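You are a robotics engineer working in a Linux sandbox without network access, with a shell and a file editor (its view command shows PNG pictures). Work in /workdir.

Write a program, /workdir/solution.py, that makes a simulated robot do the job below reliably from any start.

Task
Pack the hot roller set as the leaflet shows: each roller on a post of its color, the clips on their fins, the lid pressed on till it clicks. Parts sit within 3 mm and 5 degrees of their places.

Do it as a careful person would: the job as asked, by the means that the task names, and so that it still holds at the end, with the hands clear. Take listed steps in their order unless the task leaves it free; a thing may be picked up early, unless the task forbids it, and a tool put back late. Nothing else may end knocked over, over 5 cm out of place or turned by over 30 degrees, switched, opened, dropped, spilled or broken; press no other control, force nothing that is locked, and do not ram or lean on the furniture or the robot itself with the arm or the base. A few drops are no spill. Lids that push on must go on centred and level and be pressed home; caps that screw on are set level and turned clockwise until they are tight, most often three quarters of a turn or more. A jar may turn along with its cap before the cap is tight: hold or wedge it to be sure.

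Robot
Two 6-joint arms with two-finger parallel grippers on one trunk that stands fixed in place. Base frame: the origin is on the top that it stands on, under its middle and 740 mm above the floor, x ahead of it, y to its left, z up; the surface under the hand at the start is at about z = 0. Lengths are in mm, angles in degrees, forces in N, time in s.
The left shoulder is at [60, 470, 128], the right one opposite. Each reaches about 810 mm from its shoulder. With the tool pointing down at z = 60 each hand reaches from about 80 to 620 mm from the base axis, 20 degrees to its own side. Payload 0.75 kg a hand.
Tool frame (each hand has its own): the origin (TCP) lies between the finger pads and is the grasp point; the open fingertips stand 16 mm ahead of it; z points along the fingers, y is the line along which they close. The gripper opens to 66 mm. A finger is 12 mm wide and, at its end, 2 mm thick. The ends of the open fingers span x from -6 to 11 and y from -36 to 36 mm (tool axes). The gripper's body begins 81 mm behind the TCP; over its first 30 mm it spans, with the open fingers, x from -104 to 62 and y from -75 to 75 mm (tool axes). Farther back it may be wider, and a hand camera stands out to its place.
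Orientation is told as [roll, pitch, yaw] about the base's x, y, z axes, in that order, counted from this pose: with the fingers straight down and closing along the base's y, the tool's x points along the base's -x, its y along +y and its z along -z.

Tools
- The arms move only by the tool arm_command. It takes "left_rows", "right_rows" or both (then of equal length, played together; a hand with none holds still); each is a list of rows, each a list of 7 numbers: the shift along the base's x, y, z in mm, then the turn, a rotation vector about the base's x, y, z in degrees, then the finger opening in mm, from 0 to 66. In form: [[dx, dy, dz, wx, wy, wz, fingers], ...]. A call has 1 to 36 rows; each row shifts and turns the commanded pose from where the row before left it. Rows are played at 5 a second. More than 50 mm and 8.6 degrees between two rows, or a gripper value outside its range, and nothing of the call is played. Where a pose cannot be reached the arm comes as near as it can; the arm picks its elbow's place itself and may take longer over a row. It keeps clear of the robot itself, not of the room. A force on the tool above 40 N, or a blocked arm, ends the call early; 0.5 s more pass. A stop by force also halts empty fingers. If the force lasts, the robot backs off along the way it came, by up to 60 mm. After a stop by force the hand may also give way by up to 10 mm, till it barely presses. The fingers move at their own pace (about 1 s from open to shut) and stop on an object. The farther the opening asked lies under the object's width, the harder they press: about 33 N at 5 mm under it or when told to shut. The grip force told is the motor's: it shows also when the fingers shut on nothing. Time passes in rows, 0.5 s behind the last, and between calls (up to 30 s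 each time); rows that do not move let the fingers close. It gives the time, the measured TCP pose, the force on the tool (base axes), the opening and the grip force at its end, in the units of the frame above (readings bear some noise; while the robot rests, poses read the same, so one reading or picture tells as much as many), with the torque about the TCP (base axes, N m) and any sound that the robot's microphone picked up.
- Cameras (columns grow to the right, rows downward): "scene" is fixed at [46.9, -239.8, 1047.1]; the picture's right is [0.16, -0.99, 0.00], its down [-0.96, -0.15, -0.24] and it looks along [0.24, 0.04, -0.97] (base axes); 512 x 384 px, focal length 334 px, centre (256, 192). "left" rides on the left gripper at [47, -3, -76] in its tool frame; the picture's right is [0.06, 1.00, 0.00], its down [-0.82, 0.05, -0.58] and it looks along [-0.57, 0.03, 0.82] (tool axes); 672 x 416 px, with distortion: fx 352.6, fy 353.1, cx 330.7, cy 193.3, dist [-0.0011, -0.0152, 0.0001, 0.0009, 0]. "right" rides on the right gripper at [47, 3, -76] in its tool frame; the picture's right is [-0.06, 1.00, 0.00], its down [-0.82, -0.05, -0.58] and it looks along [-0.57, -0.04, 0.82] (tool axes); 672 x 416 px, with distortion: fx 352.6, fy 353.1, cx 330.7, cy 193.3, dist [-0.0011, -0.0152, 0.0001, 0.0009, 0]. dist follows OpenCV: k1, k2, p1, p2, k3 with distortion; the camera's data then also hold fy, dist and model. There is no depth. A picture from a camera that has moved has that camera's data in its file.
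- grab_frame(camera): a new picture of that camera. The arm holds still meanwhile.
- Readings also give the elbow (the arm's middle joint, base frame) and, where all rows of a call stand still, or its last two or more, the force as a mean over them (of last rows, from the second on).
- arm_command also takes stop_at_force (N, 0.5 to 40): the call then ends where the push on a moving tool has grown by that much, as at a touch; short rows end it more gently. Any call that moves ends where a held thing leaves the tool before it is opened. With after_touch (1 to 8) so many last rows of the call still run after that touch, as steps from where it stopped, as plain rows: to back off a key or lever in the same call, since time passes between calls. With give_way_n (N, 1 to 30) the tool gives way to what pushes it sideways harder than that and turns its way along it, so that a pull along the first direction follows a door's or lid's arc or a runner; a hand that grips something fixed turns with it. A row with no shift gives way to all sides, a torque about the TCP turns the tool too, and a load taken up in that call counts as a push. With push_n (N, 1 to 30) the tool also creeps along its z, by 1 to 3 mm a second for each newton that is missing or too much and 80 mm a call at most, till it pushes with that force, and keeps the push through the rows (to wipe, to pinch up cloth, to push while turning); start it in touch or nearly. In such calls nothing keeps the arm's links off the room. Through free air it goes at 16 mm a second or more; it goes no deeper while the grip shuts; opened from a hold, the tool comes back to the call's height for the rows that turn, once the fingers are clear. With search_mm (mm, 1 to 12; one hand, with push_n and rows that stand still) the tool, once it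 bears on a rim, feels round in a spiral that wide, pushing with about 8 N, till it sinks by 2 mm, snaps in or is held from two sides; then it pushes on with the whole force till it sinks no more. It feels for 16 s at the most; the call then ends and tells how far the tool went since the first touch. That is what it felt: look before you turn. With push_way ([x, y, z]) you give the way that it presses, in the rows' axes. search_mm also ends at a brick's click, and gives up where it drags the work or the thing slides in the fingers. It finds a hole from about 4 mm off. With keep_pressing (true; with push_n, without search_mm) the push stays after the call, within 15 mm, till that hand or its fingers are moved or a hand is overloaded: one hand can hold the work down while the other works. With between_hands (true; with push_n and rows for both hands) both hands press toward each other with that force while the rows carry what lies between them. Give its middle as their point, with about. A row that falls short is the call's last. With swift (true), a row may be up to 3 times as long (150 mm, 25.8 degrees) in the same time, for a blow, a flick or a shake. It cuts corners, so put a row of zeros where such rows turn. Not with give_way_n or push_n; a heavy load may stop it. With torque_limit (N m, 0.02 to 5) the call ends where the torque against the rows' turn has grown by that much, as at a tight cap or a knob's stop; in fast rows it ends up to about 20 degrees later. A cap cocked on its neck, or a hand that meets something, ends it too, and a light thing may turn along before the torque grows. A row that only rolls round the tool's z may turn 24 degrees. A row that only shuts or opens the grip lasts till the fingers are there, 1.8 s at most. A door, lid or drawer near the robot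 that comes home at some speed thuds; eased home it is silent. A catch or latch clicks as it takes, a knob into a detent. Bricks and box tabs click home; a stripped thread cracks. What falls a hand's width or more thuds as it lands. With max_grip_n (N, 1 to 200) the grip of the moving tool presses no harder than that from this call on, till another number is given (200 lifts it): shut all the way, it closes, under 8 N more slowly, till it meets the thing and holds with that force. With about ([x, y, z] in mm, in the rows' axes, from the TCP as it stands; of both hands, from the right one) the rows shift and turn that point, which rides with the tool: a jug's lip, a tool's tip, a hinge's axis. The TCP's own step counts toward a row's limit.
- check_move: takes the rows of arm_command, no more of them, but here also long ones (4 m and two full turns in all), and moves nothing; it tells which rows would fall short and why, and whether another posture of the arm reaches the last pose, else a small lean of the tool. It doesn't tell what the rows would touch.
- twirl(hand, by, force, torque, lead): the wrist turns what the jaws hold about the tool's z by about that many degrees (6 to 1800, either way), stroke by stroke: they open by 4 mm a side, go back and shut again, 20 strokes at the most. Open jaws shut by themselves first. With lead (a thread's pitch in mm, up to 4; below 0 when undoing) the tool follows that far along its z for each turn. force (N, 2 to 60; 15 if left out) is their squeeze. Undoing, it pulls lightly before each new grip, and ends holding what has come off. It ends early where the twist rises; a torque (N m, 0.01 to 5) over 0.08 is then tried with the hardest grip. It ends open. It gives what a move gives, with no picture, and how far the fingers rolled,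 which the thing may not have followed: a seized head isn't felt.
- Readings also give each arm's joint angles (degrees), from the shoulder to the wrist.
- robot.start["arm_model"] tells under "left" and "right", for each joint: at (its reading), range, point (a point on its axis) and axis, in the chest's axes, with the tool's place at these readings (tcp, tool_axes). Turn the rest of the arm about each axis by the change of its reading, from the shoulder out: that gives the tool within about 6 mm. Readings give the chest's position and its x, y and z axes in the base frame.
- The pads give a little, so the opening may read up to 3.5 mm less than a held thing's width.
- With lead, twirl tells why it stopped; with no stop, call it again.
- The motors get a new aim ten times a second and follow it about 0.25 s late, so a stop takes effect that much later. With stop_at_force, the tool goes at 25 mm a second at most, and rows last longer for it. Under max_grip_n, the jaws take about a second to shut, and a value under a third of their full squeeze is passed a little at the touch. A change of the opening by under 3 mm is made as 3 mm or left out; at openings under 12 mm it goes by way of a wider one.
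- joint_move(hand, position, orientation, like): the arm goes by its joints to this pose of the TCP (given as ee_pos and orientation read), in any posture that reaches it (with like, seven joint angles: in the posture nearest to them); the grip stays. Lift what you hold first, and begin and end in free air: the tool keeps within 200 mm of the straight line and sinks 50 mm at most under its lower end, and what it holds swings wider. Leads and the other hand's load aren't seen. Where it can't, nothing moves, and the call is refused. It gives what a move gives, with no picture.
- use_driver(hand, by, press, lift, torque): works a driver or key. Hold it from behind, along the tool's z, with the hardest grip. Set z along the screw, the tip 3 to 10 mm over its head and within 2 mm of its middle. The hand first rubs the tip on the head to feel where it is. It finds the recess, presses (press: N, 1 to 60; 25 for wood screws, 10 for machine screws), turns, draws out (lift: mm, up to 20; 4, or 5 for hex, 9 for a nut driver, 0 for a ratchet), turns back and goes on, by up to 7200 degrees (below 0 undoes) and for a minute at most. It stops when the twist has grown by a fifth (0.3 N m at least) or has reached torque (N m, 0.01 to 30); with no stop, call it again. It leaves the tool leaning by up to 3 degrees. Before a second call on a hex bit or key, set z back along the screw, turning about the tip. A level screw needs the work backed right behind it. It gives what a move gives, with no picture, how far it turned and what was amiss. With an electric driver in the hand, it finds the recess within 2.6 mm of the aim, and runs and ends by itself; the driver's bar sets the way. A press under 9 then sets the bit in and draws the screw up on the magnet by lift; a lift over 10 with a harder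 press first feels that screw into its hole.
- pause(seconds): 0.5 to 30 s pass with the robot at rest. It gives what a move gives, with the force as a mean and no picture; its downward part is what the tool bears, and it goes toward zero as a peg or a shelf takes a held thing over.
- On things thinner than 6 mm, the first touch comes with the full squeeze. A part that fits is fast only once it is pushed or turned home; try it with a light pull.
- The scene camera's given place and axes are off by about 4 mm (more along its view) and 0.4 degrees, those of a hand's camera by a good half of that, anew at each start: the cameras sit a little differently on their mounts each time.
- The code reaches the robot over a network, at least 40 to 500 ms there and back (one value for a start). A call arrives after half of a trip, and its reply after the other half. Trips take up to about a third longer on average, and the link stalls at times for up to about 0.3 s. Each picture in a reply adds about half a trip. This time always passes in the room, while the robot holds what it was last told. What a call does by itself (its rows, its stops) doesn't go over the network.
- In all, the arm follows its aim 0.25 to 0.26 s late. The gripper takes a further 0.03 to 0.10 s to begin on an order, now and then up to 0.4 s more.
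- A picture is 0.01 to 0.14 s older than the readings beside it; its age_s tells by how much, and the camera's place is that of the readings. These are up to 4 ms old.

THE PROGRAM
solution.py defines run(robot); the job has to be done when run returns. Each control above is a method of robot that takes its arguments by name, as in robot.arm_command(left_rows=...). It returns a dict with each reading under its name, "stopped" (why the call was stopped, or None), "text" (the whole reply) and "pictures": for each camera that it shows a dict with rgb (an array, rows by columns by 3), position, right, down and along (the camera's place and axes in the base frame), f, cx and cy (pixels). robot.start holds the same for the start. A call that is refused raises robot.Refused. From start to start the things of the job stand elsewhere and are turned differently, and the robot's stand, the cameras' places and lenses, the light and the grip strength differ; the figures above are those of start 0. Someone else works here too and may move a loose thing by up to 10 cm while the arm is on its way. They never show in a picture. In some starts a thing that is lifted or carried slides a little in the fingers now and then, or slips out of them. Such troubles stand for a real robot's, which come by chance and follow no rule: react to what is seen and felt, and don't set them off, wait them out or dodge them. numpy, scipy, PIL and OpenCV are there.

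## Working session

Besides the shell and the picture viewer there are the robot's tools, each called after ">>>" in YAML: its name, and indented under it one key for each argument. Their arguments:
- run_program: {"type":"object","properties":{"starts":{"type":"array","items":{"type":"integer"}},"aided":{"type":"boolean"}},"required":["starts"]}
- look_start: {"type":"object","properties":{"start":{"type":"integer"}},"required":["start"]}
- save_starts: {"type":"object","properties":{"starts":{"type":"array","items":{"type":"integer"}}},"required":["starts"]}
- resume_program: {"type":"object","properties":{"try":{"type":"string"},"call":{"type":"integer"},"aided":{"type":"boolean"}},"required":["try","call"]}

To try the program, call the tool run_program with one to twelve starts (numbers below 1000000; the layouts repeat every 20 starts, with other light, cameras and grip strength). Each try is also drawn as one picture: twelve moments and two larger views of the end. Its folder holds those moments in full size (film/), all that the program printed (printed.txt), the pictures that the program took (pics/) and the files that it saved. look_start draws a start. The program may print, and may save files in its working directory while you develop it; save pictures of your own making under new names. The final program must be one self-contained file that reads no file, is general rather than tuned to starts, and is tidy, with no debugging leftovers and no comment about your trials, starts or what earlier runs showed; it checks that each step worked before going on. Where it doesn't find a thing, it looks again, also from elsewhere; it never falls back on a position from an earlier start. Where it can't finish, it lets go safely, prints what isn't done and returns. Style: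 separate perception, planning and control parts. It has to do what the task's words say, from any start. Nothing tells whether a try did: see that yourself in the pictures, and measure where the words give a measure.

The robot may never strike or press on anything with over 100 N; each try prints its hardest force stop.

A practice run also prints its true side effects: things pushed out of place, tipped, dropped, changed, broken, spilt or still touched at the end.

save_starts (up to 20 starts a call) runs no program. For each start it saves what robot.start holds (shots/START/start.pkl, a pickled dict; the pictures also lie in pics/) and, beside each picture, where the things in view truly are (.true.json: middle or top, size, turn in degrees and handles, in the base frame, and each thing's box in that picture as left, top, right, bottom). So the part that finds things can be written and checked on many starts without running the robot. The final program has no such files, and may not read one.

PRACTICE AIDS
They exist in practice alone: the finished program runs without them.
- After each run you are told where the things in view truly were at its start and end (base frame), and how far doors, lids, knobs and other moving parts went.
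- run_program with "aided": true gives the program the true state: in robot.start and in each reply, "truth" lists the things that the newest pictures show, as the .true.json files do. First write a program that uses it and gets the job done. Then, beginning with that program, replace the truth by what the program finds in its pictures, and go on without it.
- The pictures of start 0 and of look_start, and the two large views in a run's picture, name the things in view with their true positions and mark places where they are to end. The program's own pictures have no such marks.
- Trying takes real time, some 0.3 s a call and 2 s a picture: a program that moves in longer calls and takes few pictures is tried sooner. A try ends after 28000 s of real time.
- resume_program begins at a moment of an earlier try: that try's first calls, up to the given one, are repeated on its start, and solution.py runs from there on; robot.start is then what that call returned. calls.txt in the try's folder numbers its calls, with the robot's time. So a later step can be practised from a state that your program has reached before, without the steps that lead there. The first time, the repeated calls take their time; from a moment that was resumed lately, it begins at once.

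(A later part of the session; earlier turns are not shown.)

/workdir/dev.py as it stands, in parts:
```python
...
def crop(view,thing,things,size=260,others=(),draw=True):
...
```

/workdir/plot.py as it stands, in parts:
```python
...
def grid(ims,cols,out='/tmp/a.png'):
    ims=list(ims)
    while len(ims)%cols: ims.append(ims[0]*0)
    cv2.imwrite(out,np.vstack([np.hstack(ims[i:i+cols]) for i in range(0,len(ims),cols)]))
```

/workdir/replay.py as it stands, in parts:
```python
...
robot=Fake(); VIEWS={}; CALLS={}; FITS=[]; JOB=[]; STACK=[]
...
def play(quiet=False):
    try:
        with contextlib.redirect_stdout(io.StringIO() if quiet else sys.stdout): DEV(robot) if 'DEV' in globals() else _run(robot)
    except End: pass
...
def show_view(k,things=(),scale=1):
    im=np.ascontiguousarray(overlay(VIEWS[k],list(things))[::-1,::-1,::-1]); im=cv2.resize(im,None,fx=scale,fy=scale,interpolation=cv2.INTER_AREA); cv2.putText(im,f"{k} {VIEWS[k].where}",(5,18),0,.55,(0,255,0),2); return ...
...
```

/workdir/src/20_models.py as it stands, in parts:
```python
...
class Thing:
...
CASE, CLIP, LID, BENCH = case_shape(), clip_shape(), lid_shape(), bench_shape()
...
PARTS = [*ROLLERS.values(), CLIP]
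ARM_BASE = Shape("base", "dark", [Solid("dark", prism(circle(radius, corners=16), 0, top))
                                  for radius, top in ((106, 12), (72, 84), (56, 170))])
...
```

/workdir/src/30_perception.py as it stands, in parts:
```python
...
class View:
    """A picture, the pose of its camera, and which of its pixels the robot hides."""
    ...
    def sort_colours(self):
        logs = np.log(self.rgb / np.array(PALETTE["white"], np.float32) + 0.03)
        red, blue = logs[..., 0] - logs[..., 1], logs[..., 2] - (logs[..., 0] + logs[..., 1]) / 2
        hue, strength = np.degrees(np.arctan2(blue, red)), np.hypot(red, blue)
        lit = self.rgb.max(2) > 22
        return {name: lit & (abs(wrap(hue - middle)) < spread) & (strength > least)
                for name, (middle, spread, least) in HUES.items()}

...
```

```bash
cd /workdir && cat src/40_planning.py src/50_control.py src/60_job.py
```

```text
# ==================================================================================================
# Planning
# ==================================================================================================

TRAVEL_HEIGHT = 138.0                 # of the lowest point of a hand and its load; clear of all that stands
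PLACING_LEAN = 36.0                   # the most that a hand leans while it puts a thing in its place
DETOUR_COST = 7.0                     # of setting a thing down on its way, in the units of an arm's strain


class Obstacles:
    """What a hand has to keep clear of."""

    def __init__(self, things, bench):
        self.cloud, self.bench = np.vstack([apply(thing.pose, thing.shape.skin) for thing in things]), bench

    def room(self, tool, opening):
        """How near the hand comes to the things, and how near to the bench."""
        hand = hand_shape(round(opening))
        cloud = apply(inverse(tool), self.cloud)
        cloud = cloud[((hand.points.min(0) - 20 < cloud) & (cloud < hand.points.max(0) + 20)).all(1)]
        nearest = min(solid.distances(cloud).min(initial=20) for solid in hand.solids)
        corners = apply(inverse(self.bench.pose) @ tool, hand.points)
        return nearest, min(corners[:, 2].min(), *(solid.distances(corners).min() for solid in BENCH.solids))


@dataclass
class Transfer:
    """One pick and place."""
    cost: float
    arm: object
    thing: Thing
    grip: np.ndarray                  # the tool's pose in the thing's frame
    width: float
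    pick_opening: float
    goal: np.ndarray
    release_opening: float
    slot: Slot = None                 # None where the thing is only set down on its way


def leans(tools):
    return np.degrees(np.arccos(np.clip(-tools[..., 2, 2], -1, 1)))


def grips_on(thing):
    """The tool poses, in the thing's frame, that take it with the jaws about level, and their holds."""
    grips, holds = [], []
    up = thing.pose[2, :3]
    for hold in thing.shape.holds:
        if abs(up @ hold.across) < (0.2 if thing.shape in ROLLERS.values() else 0.5):
            down = unit(hold.across * (up @ hold.across) - up)
            for lean in range(-45, 61, 5):
                axes = np.column_stack([np.cross(hold.across, down), hold.across, down]) @ about_y(-lean)
                for short in (0, 4, 7):
                    grips.append(pose(axes, hold.point - axes @ (PAD + short * UP)))
                    holds.append(Hold(hold.point, hold.across, hold.width, hold.cost + short / 3))
    return np.array(grips), holds


def plan_transfer(thing, goals, arms, obstacles, most_lean=90.0):
    """The easiest way for one hand to take the thing to one of the goals, or None."""
    grips, holds = grips_on(thing)
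    if not holds or not goals:
        return None

    def effort(arm, frames, lowest):
        tools = frames @ grips
        lifted = tools + pose(np.zeros((3, 3)), (TRAVEL_HEIGHT - lowest) * UP) - pose(np.zeros((3, 3)))
        return np.maximum(arm.kinematics.strain(tools), arm.kinematics.strain(lifted)) + (leans(tools) / 30) ** 2

    frames = np.array(goals)[:, None]
    costs = np.array([0.5 * effort(arm, thing.pose, thing.lowest) + [hold.cost for hold in holds]
                      + effort(arm, frames, Thing(thing.shape, goals[0]).lowest) for arm in arms])
    costs[:, leans(frames @ grips) > most_lean] = np.inf
    rooms = {}

    def tightness(tool, width):
        key = tuple(tool[:3].round(2).ravel() + 0.0)
        if key not in rooms:
            rooms[key] = obstacles.room(tool, width)
        beside, under = rooms[key]
        cost = (max(14 - beside, 0) / 5) ** 2 + (max(6 - under, 0) / 3) ** 2
        return (cost if beside > 3.5 and under > 1.5 else np.inf), width + 2 * float(np.clip(beside / 2, 2.5, 10))

    best = None
    for index in np.argsort(costs, axis=None):
        a, g, k = np.unravel_index(index, costs.shape)
        limit = best.cost if best else np.inf
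        if costs[a, g, k] >= limit or (best and len(rooms) > 120):
            break
        pick_cost, pick_opening = tightness(thing.pose @ grips[k], holds[k].width)
        if costs[a, g, k] + pick_cost < limit:
            place_cost, release_opening = tightness(goals[g] @ grips[k], holds[k].width)
            cost = costs[a, g, k] + pick_cost + place_cost
            if cost < limit:
                best = Transfer(cost, arms[a], thing, grips[k], holds[k].width, pick_opening, goals[g], release_opening)
    return best


def slot_goals(case, slot):
    """The poses in which a thing fills the slot."""
    step = 15 if slot.shape in ROLLERS.values() else 180
    return [case.pose @ pose(about_z(yaw), slot.place) for yaw in range(0, 360, step)]


def free_spots(thing, spots, others, count):
    """The spots nearest to the thing that have most room around them."""
    def crowding(spot):
        gap = min(np.linalg.norm((apply(other.pose, other.shape.skin) - spot)[:, :2], axis=1).min() for other in others)
        return np.inf if gap < 42 else max(90 - gap, 0) + 0.05 * length(spot - thing.middle)
    ranked = sorted((crowding(spot), k) for k, spot in enumerate(spots))
    return [spots[k] for cost, k in ranked[:count] if cost < np.inf]


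def plan_step(thing, slot, scene, arms):
    """The next transfer that brings the thing nearer to its slot, or None.

    If no hand can well take it straight there, it is stood upright where both hands reach it; if
    that cannot be done either, it is first laid where and how it can be stood up.
    """
    others = [other for other in scene.things() if other is not thing]
    obstacles = Obstacles(others, scene.bench)
    upright, *lying = [rest for rest, _ in thing.shape.rests[:-1]] or [np.eye(3)]

    def goals_at(spots, rests):
        return [resting(thing.shape, about_z(yaw) @ rest, spot).pose
                for spot in spots for rest in rests for yaw in range(0, 360, 30)]

    def detour(start, goals, penalty):
        transfer = plan_transfer(start, goals, arms, obstacles)
        if transfer:
            transfer.cost += penalty
        return transfer

    direct = plan_transfer(thing, slot_goals(scene.case, slot), arms, obstacles, PLACING_LEAN)
    if direct:
        direct.slot = slot
    shared = scene.shared_spots()
    waiting = thing.tilt < 30 and min(length((spot - thing.middle)[:2]) for spot in shared) < 25
    if (direct and direct.cost < DETOUR_COST) or waiting or thing.shape is LID:
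        return direct
    shared, spare = free_spots(thing, shared, others, 3), free_spots(thing, scene.spare_spots(), others, 5)
    if thing.tilt < 30:
        return cheapest(direct, detour(thing, goals_at(shared, [upright]), DETOUR_COST))
    standing = goals_at(shared + spare, [upright])
    stand_up = detour(thing, standing, DETOUR_COST)
    if stand_up:
        return stand_up
    handy = [goal for goal in goals_at(spare[:1], lying) if detour(Thing(thing.shape, goal), standing, 0)]
    return detour(thing, handy, 3 * DETOUR_COST)


def cheapest(*transfers):
    return min(filter(None, transfers), key=lambda transfer: transfer.cost, default=None)


def lowest_point(tool, load=None):
    lowest = apply(tool, hand_shape(FULL_OPENING).points)[:, 2].min()
    return min(lowest, Thing(load.shape, tool @ load.pose).lowest) if load else lowest


def lifted(tool, load=None, height=TRAVEL_HEIGHT):
    return raised(tool, max(height - lowest_point(tool, load), 0))


def plan_view(arm, point, distance, obstacles, swing=0, lean=10):
    """A tool pose whose camera looks at the point from about so far, or None.

    swing is the wished angle between the line of sight and the line from the shoulder.
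    """
    radial = heading(point - arm.kinematics.shoulder)
    choices = [(s, l) for s in range(-90, 91, 15) for l in range(-30, 56, 5)]
    axes = [tool_axes(radial + s, l) for s, l in choices]
    tools = np.array([lifted(pose(each, point - each @ (CAMERA + distance * SIGHT))) for each in axes])
    costs = 0.5 * arm.kinematics.strain(tools) + [((s - swing) / 20) ** 2 + ((l - lean) / 10) ** 2 for s, l in choices]
    for k in np.argsort(costs):
        if costs[k] < np.inf and min(obstacles.room(tools[k], FULL_OPENING)) > 15:
            return tools[k]
    return None


def plan_close_view(tool, obstacles):
    """The tool backed off from a grasp till its camera sees the thing and its neighbours."""
    view = raised(shifted(tool, -45 * tool[:3, 2]), 30)
    while min(obstacles.room(raised(view, -15), FULL_OPENING)) < 15 and lowest_point(view) < TRAVEL_HEIGHT:
        view = raised(view, 10)
    return view


def plan_path(kinematics, start, goal, load):
    """Poses that lead up from the start, across at a safe height, and down to the goal."""
    first, last = lifted(start, load), lifted(goal, load)
    ends = kinematics.joints(np.array([first, last]))
    hump = min(length(last[:3, 3] - first[:3, 3]) / 12, 25)
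    across = [lifted(kinematics.forward(ends[0] + share * (ends[1] - ends[0])), load,
                     TRAVEL_HEIGHT + hump * np.sin(np.pi * share)) for share in np.linspace(0, 1, 21)[1:-1]]
    return [start, first, *across, last, goal]


def pace(path, shift, spin):
    """Poses along the path, at most so many mm and degrees apart, starting and ending gently."""
    legs = [max(length(b[:3, 3] - a[:3, 3]) / shift, length(turn_of(b[:3, :3] @ a[:3, :3].T)) / spin, 1e-6)
            for a, b in zip(path, path[1:])]
    ends, count = np.r_[0, np.cumsum(legs)], 1
    while True:
        steps = np.minimum(1, 0.4 * np.minimum(np.arange(count) + 1, 0.8 * (count - np.arange(count))))
        if steps.sum() >= ends[-1]:
            break
        count += 1
    marks = np.interp(np.cumsum(steps) * ends[-1] / steps.sum(), ends, np.arange(len(path)))
    return [between(path[k], path[k + 1], mark - k) for mark in marks for k in [min(int(mark), len(path) - 2)]]


# ==================================================================================================
# Control
# ==================================================================================================

class Setback(Exception):
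    """A step that did not work, and can be tried anew."""


class Arm:
    """One arm. Poses given to it and told by it are true ones, by its calibration."""

    def __init__(self, robot, side):
        self.robot, self.side = robot, side
        self.kinematics = Kinematics(robot.start["arm_model"][side], np.array(robot.start["chest position"]))
        self.calibration, self.balance = Calibration(self.kinematics), np.ones(3)
        self.note(robot.start)
        self.mount = inverse(self.read) @ View(robot.start["pictures"][side]).camera
        self.command, self.opening = self.read, FULL_OPENING
        self.load = None              # the thing held, posed in the tool's frame

    def note(self, reply):
        axes = Rotation.from_euler("xyz", reply[f"{self.side}_orientation"], degrees=True).as_matrix()
        self.read = pose(axes @ POINTING_DOWN, reply[f"{self.side}_ee_pos"])
        self.width = reply[f"{self.side}_width"]

    @property
    def tool(self):
        return self.calibration.true_pose(self.read)

    @property
    def carried(self):
        return Thing(self.load.shape, self.tool @ self.load.pose)

    def look(self):
        view = View(self.robot.grab_frame(camera=self.side)["pictures"][self.side], self.balance)
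        self.read = view.camera @ inverse(self.mount)
        view.camera = self.calibration.camera(self.kinematics.joints(self.read), self.mount)
        view.hidden = grown(paint(view, [Thing(hand_shape(round(self.width)), self.tool)]), 6)
        return view

    def send(self, commands, **options):
        """Play one row for each commanded pose. Gives the last reply."""
        for start in range(0, len(commands), 36):
            rows = []
            for command in commands[start:start + 36]:
                step = np.r_[command[:3, 3] - self.command[:3, 3], turn_of(command[:3, :3] @ self.command[:3, :3].T)]
                rows.append([*step.round(4).tolist(), float(self.opening)])
                self.command = command
            reply = self.robot.arm_command(**{f"{self.side}_rows": rows}, **options)
            self.note(reply)
            if reply["stopped"] or options or length(self.command[:3, 3] - self.read[:3, 3]) > 45:
                self.command = self.read
            if reply["stopped"]:
                break
        return reply

    def follow(self, path, shift, spin, opening=None):
        self.opening = self.opening if opening is None else min(opening, FULL_OPENING)
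        stopped = self.send(pace(path, shift, spin))["stopped"]
        if stopped:
            raise Setback(f"the {self.side} arm was stopped: {stopped}")

    def travel(self, goal, opening=None):
        """Go there over the top of everything."""
        path = plan_path(self.kinematics, self.calibration.true_pose(self.command), goal, self.load)
        self.follow([self.calibration.read_pose(each) for each in path], 44, 7.8, opening)

    def go(self, *goals, opening=None, shift=35):
        """Go through these poses in straight lines."""
        self.follow([self.command, *(self.calibration.read_pose(goal) for goal in goals)], shift, 7, opening)

    def close_in(self, goal, opening=None, shift=20):
        """Move by what is missing to the goal, which makes up for the joints' sag and friction."""
        wanted = self.calibration.read_pose(goal)
        command = pose(wanted[:3, :3] @ self.read[:3, :3].T @ self.command[:3, :3],
                       wanted[:3, 3] - self.read[:3, 3] + self.command[:3, 3])
        self.follow([self.command, command], shift, 5, opening)

    def grip(self, opening):
        self.opening = opening
        self.send([self.command] * 2)

    def press(self, force, seconds=1.0, **options):
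        """Push straight down with this force. Gives the reply."""
        return self.send([self.command] * int(5 * seconds), push_n=force, push_way=[0, 0, -1], **options)


# ==================================================================================================
# The job
# ==================================================================================================

class Scene:
    """What is known of the things on the bench."""

    def __init__(self, arms, case):
        self.case, self.lid = Thing(CASE, case), None
        self.bench = Thing(BENCH, pose(place=[*case[:2, 3], 0]))
        self.bases = [Thing(ARM_BASE, pose(place=[*arm.kinematics.shoulder[:2], 0])) for arm in arms]
        self.loose, self.filled = [], []

    def seated(self, slot):
        return Thing(slot.shape, self.case.pose @ pose(place=slot.place))

    def packed(self):
        """The case and what is in it."""
        return [self.case] + [self.seated(slot) for slot in self.filled]

    def things(self):
        return self.packed() + self.loose + self.bases + ([self.lid] if self.lid else [])

    def obstacles(self):
        return Obstacles(self.things(), self.bench)

    def ground(self, place):
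        return BOARD_TOP * (abs(place - self.bench.pose[:3, 3])[:2] < np.array(BOARD_SIZE) / 2).all()

    def in_bounds(self, place):
        x, y, _ = place - self.bench.pose[:3, 3]
        return -350 < x < (185 if abs(y) < 280 else 240) and abs(y) < 560

    def spots(self, xs, ys):
        places = [self.bench.pose[:3, 3] + [x, y, 0] for x in xs for y in ys]
        return [place + self.ground(place) * UP for place in places]

    def shared_spots(self):
        """Places in front of the case that both hands reach."""
        return self.spots((-130, -195), np.arange(-100, 101, 25) - self.bench.pose[1, 3])

    def spare_spots(self):
        return self.spots((-110, -50, 10, 70), range(-330, -150, 40))

    def update(self, views):
        """Note the loose parts that the views show, and forget those that are gone."""
        for shape in PARTS:
            old = [thing for thing in self.loose if thing.shape is shape]
            rest = [thing for thing in self.loose if thing.shape is not shape]
            found = find_parts(views, shape, self.packed() + rest, self.ground, self.in_bounds)
            new = [thing for thing, _ in sorted(found, key=lambda each: -each[1])]
            votes = [evidence(view, shape.colour, self.packed() + rest + new) for view in views]
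            for thing in old:
                score, voters, whole = support(views, votes, thing)
                replaced = any(length(thing.middle - other.middle) < 25 for other in new)
                if not replaced and not (voters > 0.4 * whole and score < -0.4 * voters):
                    new.append(thing)
            self.loose = rest + new

    def refine(self, thing, views):
        """Fit a loose thing's pose to its outlines."""
        others = [other for other in self.packed() + self.loose if other is not thing]
        tilt = 8 if thing.shape is CLIP else 1
        fit = fit_outlines(views, [thing], others, (tilt, tilt, 10, 5, 5, 4))
        thing.pose = fit.motion @ thing.pose
        return fit


class Job:
    def __init__(self, robot):
        self.left, self.right = self.arms = Arm(robot, "left"), Arm(robot, "right")
        self.scene, self.active = None, None

    def park(self, arm):
        arm.travel(pose(tool_axes(0, 0), [*arm.kinematics.shoulder[:2] + [240, 0], 260]), FULL_OPENING)

    def use(self, arm):
        """Give the bench to this arm."""
        if arm is not self.active:
            self.park(self.left if arm is self.right else self.right)
            self.active = arm

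    def look_at(self, arm, point, distance, swing=0, lean=10):
        obstacles = self.scene.obstacles()
        tool = plan_view(arm, point, distance, obstacles, swing, lean)
        if tool is None:
            raise Setback(f"the {arm.side} hand cannot look there")
        self.use(arm)
        arm.travel(tool, FULL_OPENING)
        return arm.look()

    def find_case(self):
        for arm, y in ((self.left, 60), (self.right, -60), (self.left, 220), (self.right, -220)):
            self.scene = Scene(self.arms, pose(place=[360, y, BOARD_TOP + DECK_HEIGHT]))
            case, share = search_case(self.look_at(arm, self.scene.case.middle, 380))
            if share > 0.25:
                self.scene = Scene(self.arms, case)
                return
        raise Setback("the case is nowhere to be seen")

    def calibrate(self):
        """Look at the case from several postures of each arm, to learn how their readings are off."""
        sightings = []
        for arm, way in ((self.left, -1), (self.right, 1)):
            for swing, lean, distance in ((-40, 15, 290), (0, 0, 230), (35, 25, 260), (0, 35, 230), (25, 5, 220)):
                view = self.look_at(arm, self.scene.case.middle + 20 * UP, distance, way * swing, lean)
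                case = Thing(CASE, align_colours(view, [self.scene.case], 70) @ self.scene.case.pose)
                fit = fit_outlines([view], [case], [], (4, 4, 4, 20, 20, 20), reaches=(10, 8, 6, 4, 3, 2, 2))
                if fit.share > 0.6 and fit.edges > 250:
                    case.pose = fit.motion @ case.pose
                    arm.balance = arm.balance * white_balance(view, case)
                    sightings.append(sighting(arm.calibration, arm.kinematics.joints(arm.read), arm.mount,
                                              view, case.pose, fit))
        case, misfits = calibrate(sightings, self.scene.case.pose)
        self.scene = Scene(self.arms, case)

    def survey(self):
        middle = self.scene.bench.pose[:3, 3]
        for x, y, swing in ((-150, -60, 0), (20, -200, -20), (20, -340, 0), (-150, -250, 0)):
            self.scene.update([self.look_at(self.right, middle + [x, y, 30], 380, swing, 0)])

    def choose(self, slot):
        """The easiest next step toward filling the slot."""
        if not any(thing.shape is slot.shape for thing in self.scene.loose):
            self.survey()
        plans = [plan_step(thing, slot, self.scene, self.arms) for thing in self.scene.loose if thing.shape is slot.shape]
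        if not any(plans):
            raise Setback(f"no {slot.shape.name} is within reach")
        return min(filter(None, plans), key=lambda plan: plan.cost)

    def inspect(self, plan, slot):
        """Look at the thing from afar and from close by, and plan again by what is seen."""
        arm, scene = plan.arm, self.scene
        views = [self.look_at(arm, plan.thing.middle, 240)]
        for close in (False, True):
            if close:
                arm.travel(plan_close_view(plan.thing.pose @ plan.grip, scene.obstacles()))
                views.append(arm.look())
            scene.update(views)
            near = [thing for thing in scene.loose if thing.shape is slot.shape
                    and length(thing.middle - plan.thing.middle) < (20 if close else 60)]
            if not near:
                raise Setback(f"the {slot.shape.name} is no longer where it was")
            thing = min(near, key=lambda thing: length(thing.middle - plan.thing.middle))
            scene.refine(thing, views)
            plan = plan_step(thing, slot, scene, [arm])
            if not plan:
                raise Setback(f"the {slot.shape.name} cannot be taken as it lies")
        return plan

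    def pick(self, plan):
        arm, thing = plan.arm, plan.thing
        tool = thing.pose @ plan.grip
        around = [other.highest for other in self.scene.loose if length(other.middle - thing.middle) < 70]
        above = lifted(tool, None, max(around + [thing.highest]) + 10)
        arm.go(raised(above, 30), raised(above, 15), opening=plan.pick_opening)
        arm.close_in(above)
        arm.close_in(raised(tool, 8))
        arm.close_in(tool)
        arm.grip(0)
        if abs(arm.width - plan.width + 1) > 5:
            raise Setback(f"the fingers missed the {thing.shape.name}")
        arm.load = Thing(thing.shape, inverse(arm.tool) @ thing.pose)
        arm.load.pose = centred(arm.load.pose, plan.grip)
        if thing in self.scene.loose:
            self.scene.loose.remove(thing)

    def measure_load(self, arm, view):
        held = arm.carried
        fit = fit_outlines([view], [held], self.scene.packed(), (1.5, 6, 1.5, 4, 1.5, 4), arm.tool[:3, :3],
                           (20, 14, 10, 6, 4, 3, 2))
        if fit.share < 0.4:
            raise Setback(f"the {held.shape.name} is no longer in the hand")
        arm.load.pose = inverse(arm.tool) @ fit.motion @ held.pose

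    def measure_case(self, view, extra=()):
        fit = fit_outlines([view], self.scene.packed(), list(extra), (0.1, 0.1, 0.7, 3, 3, 0.7))
        return fit.motion

    def insert(self, plan):
        arm, slot = plan.arm, plan.slot
        hover = lifted(plan.goal @ plan.grip, arm.load)
        sight = hover[:3, :3] @ unit([-0.27, 0, 0.96])
        camera = apply(hover, CAMERA)
        aim = camera + sight * (plan.goal[2, 3] - camera[2]) / sight[2]
        arm.travel(raised(shifted(hover, plan.goal[:3, 3] - aim), 10))
        view = arm.look()
        self.measure_load(arm, view)
        goal = self.measure_case(view, [arm.carried]) @ plan.goal

        def tool_at(height):
            return raised(goal, height) @ inverse(arm.load.pose)

        top = TRAVEL_HEIGHT - goal[2, 3]
        arm.go(tool_at(top + 10), tool_at(top - 5))
        arm.close_in(tool_at(ROLLER_HEIGHT + 5))
        arm.close_in(tool_at(slot.entry + 12))
        self.measure_load(arm, arm.look())
        for height in (9, 6, 4):
            arm.close_in(tool_at(slot.entry + height))
            if length((arm.carried.pose - goal)[:2, 3]) < 0.6:
                break
        arm.close_in(tool_at(slot.entry - 12), shift=8)
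        if arm.carried.pose[2, 3] - goal[2, 3] > slot.entry - 6:
            arm.press(12, search_mm=5)
        arm.close_in(tool_at(0), shift=12)
        arm.look()
        self.release(arm, plan.release_opening)
        self.scene.filled.append(slot)
        self.look_at(arm, goal[:3, 3] + 30 * UP, 200)

    def release(self, arm, opening):
        arm.grip(opening)
        arm.load = None
        arm.close_in(lifted(arm.tool, None, min(lowest_point(arm.tool) + 70, TRAVEL_HEIGHT + 15)))

    def set_down(self, plan):
        arm = plan.arm
        arm.travel(lifted(plan.goal @ plan.grip, arm.load))
        self.measure_load(arm, arm.look())
        for height in (60, 25, 8, -1):
            arm.close_in(raised(plan.goal, height) @ inverse(arm.load.pose))
        self.scene.loose.append(arm.carried)
        self.release(arm, plan.release_opening)

    def fill(self, slot):
        for _ in range(5):
            try:
                plan = self.inspect(self.choose(slot), slot)
                self.pick(plan)
                if plan.slot:
                    return self.insert(plan)
                self.set_down(plan)
            except Setback as setback:
                print(f"{slot.name}: {setback}")
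                self.release(self.active, min(self.active.width + 14, FULL_OPENING))

    def do(self):
        self.find_case()
        self.calibrate()
        self.survey()
        for slot in SLOTS:
            self.fill(slot)


def centred(held, grip):
    """The pose that a thing takes in the tool's frame once the jaws have squared and centred it."""
    point = apply(grip, PAD)
    squared = pose(turn_onto(held[:3, :3] @ grip[:3, 1], [0, 1, 0]) @ held[:3, :3])
    return shifted(squared, apply(held, point) * [1, 0, 1] - apply(squared, point))


def run(robot):
    Job(robot).do()
```

```bash
cd /workdir && cat replay.py hook.py build.sh plot.py dev.py /tmp/f1.py /tmp/dev1.py
```

```text
"""exec after setting RUN (and optionally CURRENT=True): replays a try; fills LOOKS_, CALLS, FITS"""
import pickle,sys,glob,copy,io,contextlib
sys.path.insert(0,'/workdir')
exec(open('/workdir/dev.py').read())
_src=open(f'/workdir/runs/{RUN}/solution.py').read()
if globals().get('CURRENT'): _src=''.join(open(f).read() for f in sorted(glob.glob('/workdir/src/[1-6]*.py')))+_src[_src.index('\n\n# ---- development hook'):]
exec(compile(_src,'sol','exec'))
class End(BaseException): pass
class Fake:
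    class Refused(Exception): pass
    def __init__(s): s.start,s.log=pickle.load(open(f'/workdir/runs/{RUN}/log.pkl','rb')); s.k=0; s.t=0
    def __getattr__(s,name):
        def call(**a):
            if s.k>=min(len(s.log),globals().get('UPTO',9999)): raise End()
            n,args,r=s.log[s.k]; s.k+=1
            if n!=name or (n=='grab_frame' and a!=args): print('DIVERGED at',s.k,name,n); raise End()
            if 'refused' in r: raise s.Refused(r['refused'])
            r=dict(r); r['pictures']={c:dict(p,rgb=cv2.imdecode(p['rgb'],1)) for c,p in r['pictures'].items()}; s.t=r.get('time',s.t); s.last=r; s.args=args
            return r
        return call
robot=Fake(); VIEWS={}; CALLS={}; FITS=[]; JOB=[]; STACK=[]
def wrap_(owner,name,after=None,before=None):
    f=owner[name] if isinstance(owner,dict) else getattr(owner,name)
    def g(*a,**k):
        if before: before(*a,**k)
        STACK.append(name)
        try: r=f(*a,**k)
        finally: STACK.pop()
        if after: after(r,*a,**k)
        return r
    owner.__setitem__(name,g) if isinstance(owner,dict) else setattr(owner,name,g)
def _look(v,arm): v.k=robot.k; v.arm=arm; v.tool=arm.tool; v.where='/'.join(STACK); VIEWS[robot.k]=v
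wrap_(Arm,'look',_look)
def _send(r,arm,cmds,**o): CALLS[robot.k]=dict(arm=arm,cmd=cmds[-1],read=arm.read.copy(),tool=arm.tool,reply=r,where='/'.join(STACK),n=len(cmds),load=arm.carried if arm.load else None,o=o)
wrap_(Arm,'send',_send)
def _fit(f,views,things,others,*a,**k): FITS.append(dict(k=robot.k,fit=f,views=views,before=[Thing(t.shape,t.pose.copy()) for t in things],after=[Thing(t.shape,f.motion@t.pose) for t in things],others=[Thing(t.shape,t.pose.copy()) for t in others],where='/'.join(STACK)))
wrap_(globals(),'fit_outlines',_fit)
wrap_(Job,'__init__',lambda r,j,*a:JOB.append(j))
for _c in(Job,Arm):
    for _n,_f in list(vars(_c).items()):
        if callable(_f) and _n not in('__init__','look','send','do','note','follow','use','fill'): wrap_(_c,_n)
def play(quiet=False):
    try:
        with contextlib.redirect_stdout(io.StringIO() if quiet else sys.stdout): DEV(robot) if 'DEV' in globals() else _run(robot)
    except End: pass
def show_fit(F,zoom=1):
    v=F['views'][-1]; im=overlay(v,F['before'],F['others'],zoom,(255,0,0)); im=overlay(v,F['after'],F['others'],zoom,(255,255,0),im)
    im=np.ascontiguousarray(im[::-1,::-1,::-1]); cv2.putText(im,f"{F['k']} {F['where'].split('/')[-1]} {F['fit'].edges} {F['fit'].share:.2f}",(5,18),0,.6,(0,255,0),2); return im
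def show_view(k,things=(),scale=1):
    im=np.ascontiguousarray(overlay(VIEWS[k],list(things))[::-1,::-1,::-1]); im=cv2.resize(im,None,fx=scale,fy=scale,interpolation=cv2.INTER_AREA); cv2.putText(im,f"{k} {VIEWS[k].where}",(5,18),0,.55,(0,255,0),2); return im
def list_fits(a=0,b=9999):
    for F in FITS:
        if a<=F['k']<=b: print(F['k'],F['where'],F['before'][0].shape.name,F['fit'].edges,round(F['fit'].share,2),'rot',turn_of(F['fit'].motion).round(1),'d',(F['after'][0].middle-F['before'][0].middle).round(1),'at',F['after'][0].middle.round(1))
def list_calls(a=0,b=9999):
    for k,c in CALLS.items():
        if a<=k<=b:
            arm=c['arm']; r=c['reply']; s=arm.side; q=arm.kinematics.joints(c['read']); Rq=about_z(q[0])
            print(k,f"{r['time']:.0f}",s[0],c['where'].split('/',1)[-1][-22:],c['n'],'tcp',c['tool'][:3,3].round(1),'lag',(Rq.T@(c['read']-c['cmd'])[:3,3]).round(1),'dq',(q-arm.kinematics.joints(c['cmd'])).round(1),'F',np.round(r[s+'_ft_force']).astype(int),'w',r[s+'_width'],('foot '+str(c['load'].pose[:3,3].round(1))) if c['load'] else '',r['stopped'] or '')


# ---- development hook (not part of the final program) ----
import pickle, time, traceback


class Recorder:
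    def __init__(self, robot):
        self.robot, self.start, self.log, self.Refused, self.t = robot, robot.start, [], robot.Refused, 0.0

    def __getattr__(self, name):
        def call(**args):
            try:
                reply = getattr(self.robot, name)(**args)
            except self.robot.Refused as e:
                self.log.append((name, args, {"refused": str(e)}))
                raise
            kept = dict(reply)
            kept["pictures"] = {c: dict(p, rgb=cv2.imencode(".png", p["rgb"])[1]) for c, p in reply.get("pictures", {}).items()}
            self.log.append((name, args, kept))
            self.t = reply.get("time", self.t)
            return reply
        return call


_run = run


def run(robot):
    rec = Recorder(robot)
    try:
        DEV(rec) if "DEV" in globals() else _run(rec)
    except Exception:
        print(traceback.format_exc()[-700:])
    finally:
        pickle.dump((robot.start, rec.log), open("log.pkl", "wb"))
        print("calls", len(rec.log), "t", rec.t, "cpu", round(time.process_time()))
#!/bin/sh
# build.sh [extra files]: development build;  build.sh final: the final program
cd /workdir
if [ "$1" = final ]; then cat src/[1-6]*.py > solution.py; else cat src/[1-6]*.py hook.py "$@" > solution.py; fi
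python3 -c "import solution" && wc -l solution.py
import numpy as np, cv2
def scatter(x,y,c=None,s=None,title='',size=(270,220),xl=None,yl=None):
    im=np.full((size[1],size[0],3),255,np.uint8); x=np.asarray(x,float);y=np.asarray(y,float)
    xl=xl or (x.min()-1e-3,x.max()+1e-3); yl=yl or (y.min()-1e-3,y.max()+1e-3)
    f=lambda a,b:(int(10+(a-xl[0])/(xl[1]-xl[0])*(size[0]-20)),int(size[1]-10-(b-yl[0])/(yl[1]-yl[0])*(size[1]-35)))
    cv2.line(im,f(0,yl[0]),f(0,yl[1]),(200,200,200));cv2.line(im,f(xl[0],0),f(xl[1],0),(200,200,200))
    for i in range(len(x)):
        k=0 if c is None else float(np.clip(c[i],-1,1)); col=(int(127-127*k),int(150*(1-abs(k))),int(127+127*k))
        cv2.circle(im,f(x[i],y[i]),2 if s is None else int(s[i]),col,-1)
    cv2.putText(im,f'{title} x[{xl[0]:.1f},{xl[1]:.1f}] y[{yl[0]:.1f},{yl[1]:.1f}]',(2,12),0,.38,(0,0,0)); im[0]=im[:,0]=0
    return im
def grid(ims,cols,out='/tmp/a.png'):
    ims=list(ims)
    while len(ims)%cols: ims.append(ims[0]*0)
    cv2.imwrite(out,np.vstack([np.hstack(ims[i:i+cols]) for i in range(0,len(ims),cols)]))
import glob,pickle,sys
for _f in sorted(glob.glob('/workdir/src/[1-6]*.py')): exec(compile(open(_f).read(),_f,'exec'))
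sys.path.insert(0,'/workdir')
from plot import *
np.set_printoptions(precision=2,suppress=True,linewidth=200)
def read_pose_of(r,h): return pose(Rotation.from_euler('xyz',r[h+'_orientation'],degrees=True).as_matrix()@POINTING_DOWN,r[h+'_ee_pos'])
def overlay(view,things,others=(),zoom=1,col=(255,255,0),im=None):
    im=cv2.resize(view.rgb.clip(0,255).astype(np.uint8),None,fx=zoom,fy=zoom,interpolation=cv2.INTER_CUBIC) if im is None else im
    for t in things:
        P,n,so=outline(view,t,3/zoom); uv=view.project(P); k=view.shows(uv,0)
        if not k.any(): continue
        met,_=trace(view,(uv-.7*n)[k],list(things)+list(others))
        for u in uv[k][met==so[k]]: cv2.circle(im,tuple(np.round((u+.5)*zoom-.5).astype(int)),0,col,-1)
    return im
def old_run(run):
    """calibrated views of an exploration run"""
    log=pickle.load(open(f'/workdir/runs/{run}/log.pkl','rb')); st=log[0][1]
    cal={h:Calibration(Kinematics(st['arm_model'][h],st['chest position'])) for h in('left','right')}
    V=[]
    for tag,h,T,r,g in log[1:]:
        if g is None: continue
        c=list(g['pictures'])[0]; v=View(g['pictures'][c]); v.tag=tag; v.hand=c; v.r=r
        Tt=read_pose_of(r,c); v.q=cal[c].kinematics.joints(Tt); v.mount=inverse(Tt)@v.camera; v.cal=cal[c]
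        v.hidden=grown(paint(v,[Thing(hand_shape(round(r[c+'_width'])),Tt)]),6); V.append(v)
    S=[];case=None
    for v in V:
        if v.tag!='cal': continue
        if case is None: case,sc=search_case(v); print('search',case[:3,3],heading(case[:3,0]),sc)
        c=Thing(CASE,case); c.pose=align_colours(v,[c])@c.pose
        f=fit_outlines([v],[c],[],[4,4,4,20,20,20],reaches=(10,8,6,4,3,2,2)); c.pose=f.motion@c.pose
        S.append(sighting(v.cal,v.q,v.mount,v,c.pose,f)); print(f.edges,round(f.share,2),end=' | ')
    case,mis=calibrate(S,case); print('\ncase',case[:3,3],heading(case[:3,0]),mis)
    for v in V: v.camera=v.cal.camera(v.q,v.mount)
    return V,Thing(CASE,case),st,cal
import json
def truth_things(n):
    out=[]
    seen=set()
    for f in sorted(glob.glob(f'/workdir/shots/{n%20}/pics/*.true.json')):
        for t in json.load(open(f))['things']:
            k=(t['name'],tuple(t['centre']))
            if k in seen: continue
            seen.add(k); c=np.array(t['centre'],float)
            sh={'large hot roller':ROLLERS['teal'],'medium hot roller':ROLLERS['purple'],'small hot roller':ROLLERS['pink'],'roller clip':CLIP,'roller case lid':LID}.get(t['name'])
            if sh is None: continue
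            th=Thing(sh,pose(about_z(t['yaw']+90),c-sh.middle)); th.t=t; out.append(th)
    return out
def crop(view,thing,things,size=260,others=(),draw=True):
    uv=view.project(apply(thing.pose,thing.shape.points)); c=(uv.min(0)+uv.max(0))/2; half=(uv.max(0)-uv.min(0)).max()*.65+4; z=size/2/half
    M=np.array([[z,0,size/2-z*c[0]],[0,z,size/2-z*c[1]]]); im=cv2.warpAffine(view.rgb,M,(size,size),flags=cv2.INTER_CUBIC).clip(0,255); im=(255*(im/255)**.75).astype(np.uint8)
    for t in (things if draw else []):
        P,n,so=outline(view,t,5/z); u=view.project(P); k=view.shows(u,0)
        if not k.any(): continue
        met,_=trace(view,(u-.7*n)[k],list(things)+list(others))
        for p in u[k][met==so[k]]: cv2.circle(im,tuple(np.round(p*z+M[:,2]).astype(int)),0,(255,255,0),-1)
    return np.ascontiguousarray(im[::-1,::-1,::-1])
def hull_dist(px,corners):
    h=cv2.convexHull(corners.astype(np.float32))[:,0].astype(float); s=np.roll(h,-1,0)-h; L=np.linalg.norm(s,axis=1); k=L>1e-4; n=s[k,::-1]*[1,-1]/L[k,None]
    return ((px[:,None]-h[k])*n).sum(2).max(1)
def fit_shape(views,build,p,free,T0,others=(),reaches=(4,3,3,2,2),cam=.4,prior=3.):
    """fit shape parameters, pose (x y z yaw) and small camera shifts"""
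    x=np.zeros(len(free)+4+2*len(views)); p0=dict(p); C0=[v.camera.copy() for v in views]
    def mk(x):
        q=dict(p0); q.update({k:p0[k]+x[i] for i,k in enumerate(free)}); n=len(free)
        for j,v in enumerate(views): v.camera=C0[j]@pose(place=[*x[n+4+2*j:n+6+2*j],0])
        return q,Thing(build(q),pose(about_z(x[n+3])@T0[:3,:3],T0[:3,3]+x[n:n+3]))
    for R in reaches:
        q,t=mk(x); obs=[]
        for v in views:
            P,n,off=find_edges(v,[t],list(others),R); k=~np.isnan(off); P,n,off=P[k],n[k],off[k]; uv=v.project(P)
            met,_=trace(v,uv-.7*n,[t]); obs.append([(uv+n*off[:,None])[met==s] for s in t.shape.solids])
        def res(x):
            q,t=mk(x); r=[hull_dist(o,v.project(apply(t.pose,s.points))) for v,ob in zip(views,obs) for s,o in zip(t.shape.solids,ob) if len(o)]
            return np.r_[np.concatenate(r),x[:len(free)]/prior,x[len(free)+4:]/cam]
        def jac(x):
            r=res(x); return np.column_stack([(res(x+.05*e)-r)/.05 for e in np.eye(len(x))])
        s=least_squares(res,x,jac,loss='cauchy',f_scale=.6,max_nfev=4); x=s.x
    q,t=mk(x); print({k:round(float(q[k]),1) for k in free},'pose',t.pose[:3,3],round(heading(t.pose[:3,0]),1),'n',len(s.fun),'med',np.median(abs(s.fun)).round(2))
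    return q,t
exec(open('/workdir/dev.py').read())
vs=[]
for n in range(20):
    st=pickle.load(open(f'/workdir/shots/{n}/start.pkl','rb'))
    for h in('left','right'):
        v=View(st['pictures'][h]); v.camera=inverse(read_pose_of(st,h))@v.camera; v.w=st[h+'_width']; v.n=n; v.h=h; vs.append(v)
print(np.mean([v.place for v in vs[::2]],0),np.std([v.place for v in vs[::2]],0),{v.w for v in vs})
def tip(p,w):
    return [Solid('dark',[(x,s*(w/2+y),z) for z,b,f,g,t in((p['z'],p['b0'],p['f0'],p['g0'],2),(-22,p['b1'],p['f1'],p['g1'],p['t1'])) for x in(b,f) for y in(g,t)]) for s in(-1,1)]
def rest(w): return Thing(Shape('r','dark',[Solid('dark',[(x,s*(w/2+y),z) for z,b,f,t in((-14,-12,24,18),(-72,-26,34,30)) for x in(b,f) for y in(-1,t)]) for s in(-1,1)]),np.eye(4))
p=dict(z=16.,b0=-1.,f0=10.5,g0=0.,b1=-7.,f1=19.,g1=.3,t1=14.)
C0=[v.camera.copy() for v in vs]
for it in range(4):
    obs=[];D=[]
    for v,C in zip(vs,C0):
        t=Thing(Shape('t','dark',tip(p,v.w)),np.eye(4))
        v.hidden[:]=False; v.hidden[250:]=True; v.hidden[:,:100]=True; v.hidden[:,570:]=True
        f=fit_outlines([v],[t],[],[.2,.2,.2,3,3,3],reaches=(20,14,10,6,4,3,2) if it==0 else (4,3,2)); v.camera=inverse(f.motion)@v.camera; v.f=f
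        D.append(v.place-C[:3,3])
    D=np.array(D); good=np.array([v.f.share>.55 for v in vs]); print(it,'shift mean',D[good].mean(0),'sd',D[good].std(0),'share',np.round(sorted(v.f.share for v in vs),2)[::5])
    for v in vs:
        v.camera=shifted(v.camera,-D[good].mean(0)*[1,0,1])
    m=D[good].mean(0); p['z']-=m[2]
    for k in('b0','f0','b1','f1'): p[k]-=m[0]
    for v in vs:
        t=Thing(Shape('t','dark',tip(p,v.w)),np.eye(4)); P,n,off=find_edges(v,[t],[],6 if it<2 else 3); k=~np.isnan(off); obs.append((v.project(P[k])+n[k]*off[k,None],P[k,1]>0))
    keys=list(p)
    def res(x):
        q=dict(zip(keys,x)); S=tip(q,66.)
        return np.r_[np.concatenate([hull_dist(o[s==k],v.project(S[k].points)) for v,(o,s),g in zip(vs,obs,good) if g for k in(0,1)]),(x-list(p.values()))/.7]
    s=least_squares(res,np.array(list(p.values())),lambda x:np.column_stack([(res(x+.05*e)-res(x))/.05 for e in np.eye(8)]),loss='cauchy',f_scale=.6,max_nfev=5)
    p=dict(zip(keys,s.x)); print({k:round(float(a),2) for k,a in p.items()},np.median(abs(s.fun)))
ims=[]
for v in vs[:40:5]:
    im=overlay(v,[Thing(Shape('t','dark',tip(p,v.w)),np.eye(4))]); ims.append(im[70:270,80:590,::-1].copy())
grid(ims[:6],3)

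def DEV(robot):
    global SLOTS
    SLOTS = [SLOTS[0], SLOTS[6], SLOTS[9]]
    _run(robot)
```

View /workdir/start0/pics/000_scene.png

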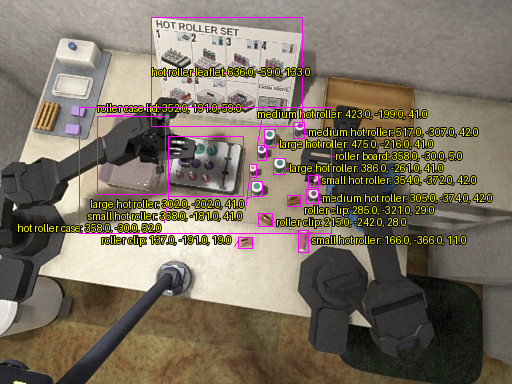

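```bash
cd /workdir && cat > /tmp/r1.py <<'E'
import sys
RUN=sys.argv[1]
exec(open('/workdir/replay.py').read())
play(True)
ims=[]
for k,v in VIEWS.items():
    if v.where.endswith('insert') or v.where.endswith('set_down'):
        ims.append(show_view(k,scale=.6))
grid(ims[:9],3,f'/tmp/{RUN}.png')
import pickle
for n,a,r in robot.log:
    if 'heard' in r: print(RUN,n,r['time'],r['heard'])
E
python3 /tmp/r1.py 007_start2 & python3 /tmp/r1.py 007_start5; wait; ls runs/007_start2 runs/007_start2/film | head -40
```

```text
007_start2 arm_command 106.3 thud
007_start2 arm_command 163.5 thud
runs/007_start2:
calls.txt
film
film.png
log.pkl
pics
printed.txt
solution.py

runs/007_start2/film:
00_0s.png
01_17s.png
02_36s.png
03_63s.png
04_81s.png
05_99s.png
06_117s.png
07_140s.png
08_168s.png
09_213s.png
10_250s.png
11_291s.png
```

View /tmp/007_start5.png

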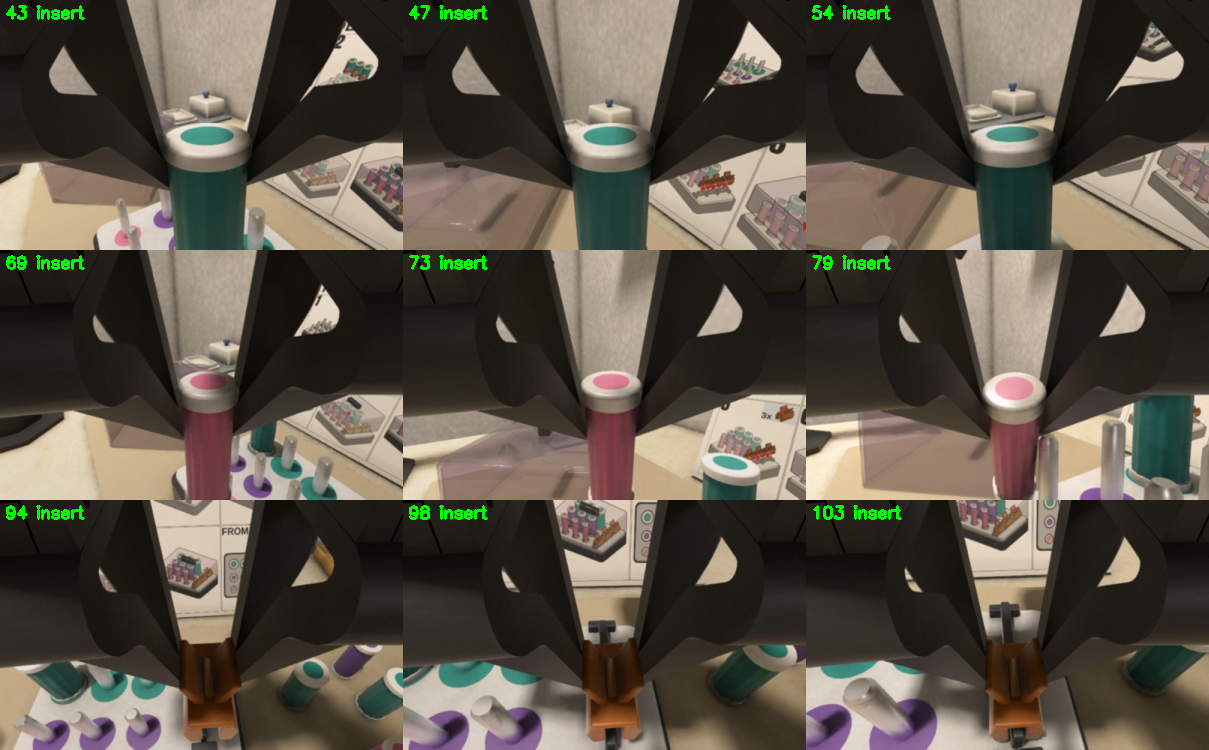

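View /tmp/007_start2.png

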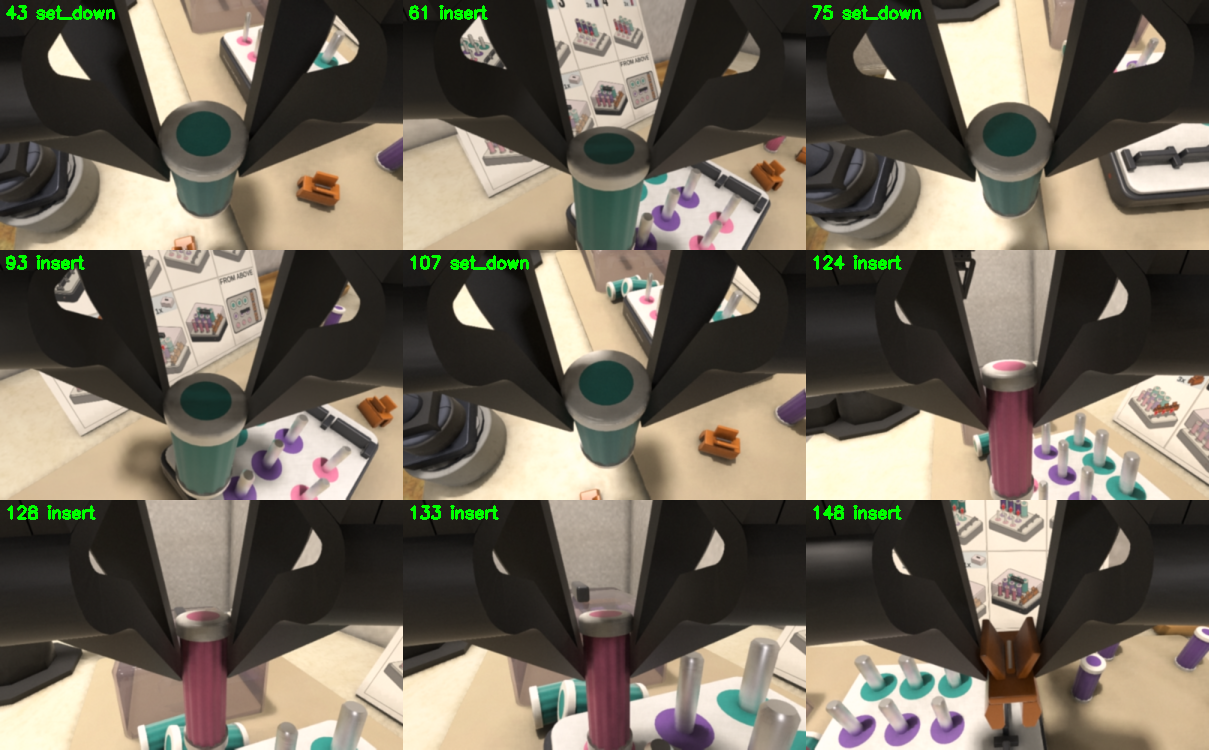

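```bash
cd /workdir && cat > /tmp/r2.py <<'E'
import sys,pickle
out={}
for RUN in ('007_start2','007_start5','007_start1'):
    exec(open('/workdir/replay.py').read())
    play(True)
    L=[]
    for F in FITS:
        if F['before'][0].shape.name!='case':
            L.append(dict(k=F['k'],where=F['where'],name=F['before'][0].shape.name,before=F['before'][0].pose,after=F['after'][0].pose,others=[(t.shape.name,t.pose) for t in F['others']],
               views=[dict(k=v.k,rgb=v.rgb,camera=v.camera,matrix=v.matrix,distortion=v.distortion,tool=v.tool,width=CALLS[max(c for c in CALLS if c<v.k and CALLS[c]['arm'] is v.arm)]['reply'][v.arm.side+'_width'],side=v.arm.side) for v in F['views']],share=F['fit'].share))
    out[RUN]=L
    for l in L: print(RUN,l['k'],l['where'],l['name'],len(l['views']),round(l['share'],2),l['views'][-1]['width'])
pickle.dump(out,open('/tmp/fits007.pkl','wb'))
E
python3 /tmp/r2.py
```

```text
007_start2 34 inspect teal roller 2 0.83 66.0
007_start2 36 inspect teal roller 2 0.8 66.0
007_start2 43 set_down/measure_load teal roller 1 0.56 31.3
007_start2 52 inspect teal roller 2 0.0 66.0
007_start2 54 inspect teal roller 2 0.0 66.0
007_start2 61 insert/measure_load teal roller 1 0.0 31.0
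007_start2 66 inspect teal roller 2 0.84 66.0
007_start2 68 inspect teal roller 2 0.76 66.0
007_start2 75 set_down/measure_load teal roller 1 0.56 31.5
007_start2 84 inspect teal roller 2 0.0 66.0
007_start2 86 inspect teal roller 2 0.0 66.0
007_start2 93 insert/measure_load teal roller 1 0.0 31.9
007_start2 98 inspect teal roller 2 0.9 66.0
007_start2 100 inspect teal roller 2 0.67 66.0
007_start2 107 set_down/measure_load teal roller 1 0.55 30.8
007_start2 115 inspect pink roller 2 0.89 65.7
007_start2 117 inspect pink roller 2 0.82 65.7
007_start2 124 insert/measure_load pink roller 1 0.76 19.6
007_start2 128 insert/measure_load pink roller 1 0.65 19.6
007_start2 139 inspect clip 2 0.99 66.0
007_start2 141 inspect clip 2 0.96 66.0
007_start2 148 insert/measure_load clip 1 0.64 20.2
007_start2 152 insert/measure_load clip 1 0.73 20.2
007_start5 34 inspect teal roller 2 0.77 65.9
007_start5 36 inspect teal roller 2 0.66 65.9
007_start5 43 insert/measure_load teal roller 1 0.77 30.7
007_start5 47 insert/measure_load teal roller 1 0.78 30.7
007_start5 60 inspect pink roller 2 0.95 65.9
007_start5 62 inspect pink roller 2 0.69 65.9
007_start5 69 insert/measure_load pink roller 1 0.46 19.2
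007_start5 73 insert/measure_load pink roller 1 0.49 19.2
007_start5 85 inspect clip 2 0.96 65.9
007_start5 87 inspect clip 2 0.98 65.9
007_start5 94 insert/measure_load clip 1 0.73 17.8
007_start5 98 insert/measure_load clip 1 0.77 17.8
```

```bash
cd /workdir && cat >> dev.py <<'E'
def mkview(d):
    v=View(dict(rgb=np.zeros((8,8,3),np.uint8),f=1,cx=0,cy=0,right=[1,0,0],down=[0,1,0],along=[0,0,1],position=[0,0,0]))
    v.rgb=d['rgb']; v.size=np.array(v.rgb.shape[1::-1]); v.matrix=d['matrix']; v.distortion=d['distortion']; v.camera=d['camera'].copy()
    v.hidden=np.zeros(v.rgb.shape[:2],bool); v.colours=v.sort_colours(); v.tool=d['tool']; v.width=d['width']; v.k=d['k']; v.side=d['side']; return v
def shape_named(n): return {s.name:s for s in [*PARTS,CASE,LID,ARM_BASE]}[n]
E
cat > /tmp/r3.py <<'E'
exec(open('/workdir/dev.py').read())
D=pickle.load(open('/tmp/fits007.pkl','rb'))
ims=[]
for run,k in (('007_start2',36),('007_start2',117),('007_start5',36),('007_start5',62),('007_start2',43),('007_start2',124),('007_start5',43),('007_start5',73)):
    l=[l for l in D[run] if l['k']==k][0]; v=mkview(l['views'][-1]); t=Thing(shape_named(l['name']),l['after'])
    ims.append(crop(v,t,[t],380))
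grid(ims,4)
E
python3 /tmp/r3.py
```

```text
(no output)
```

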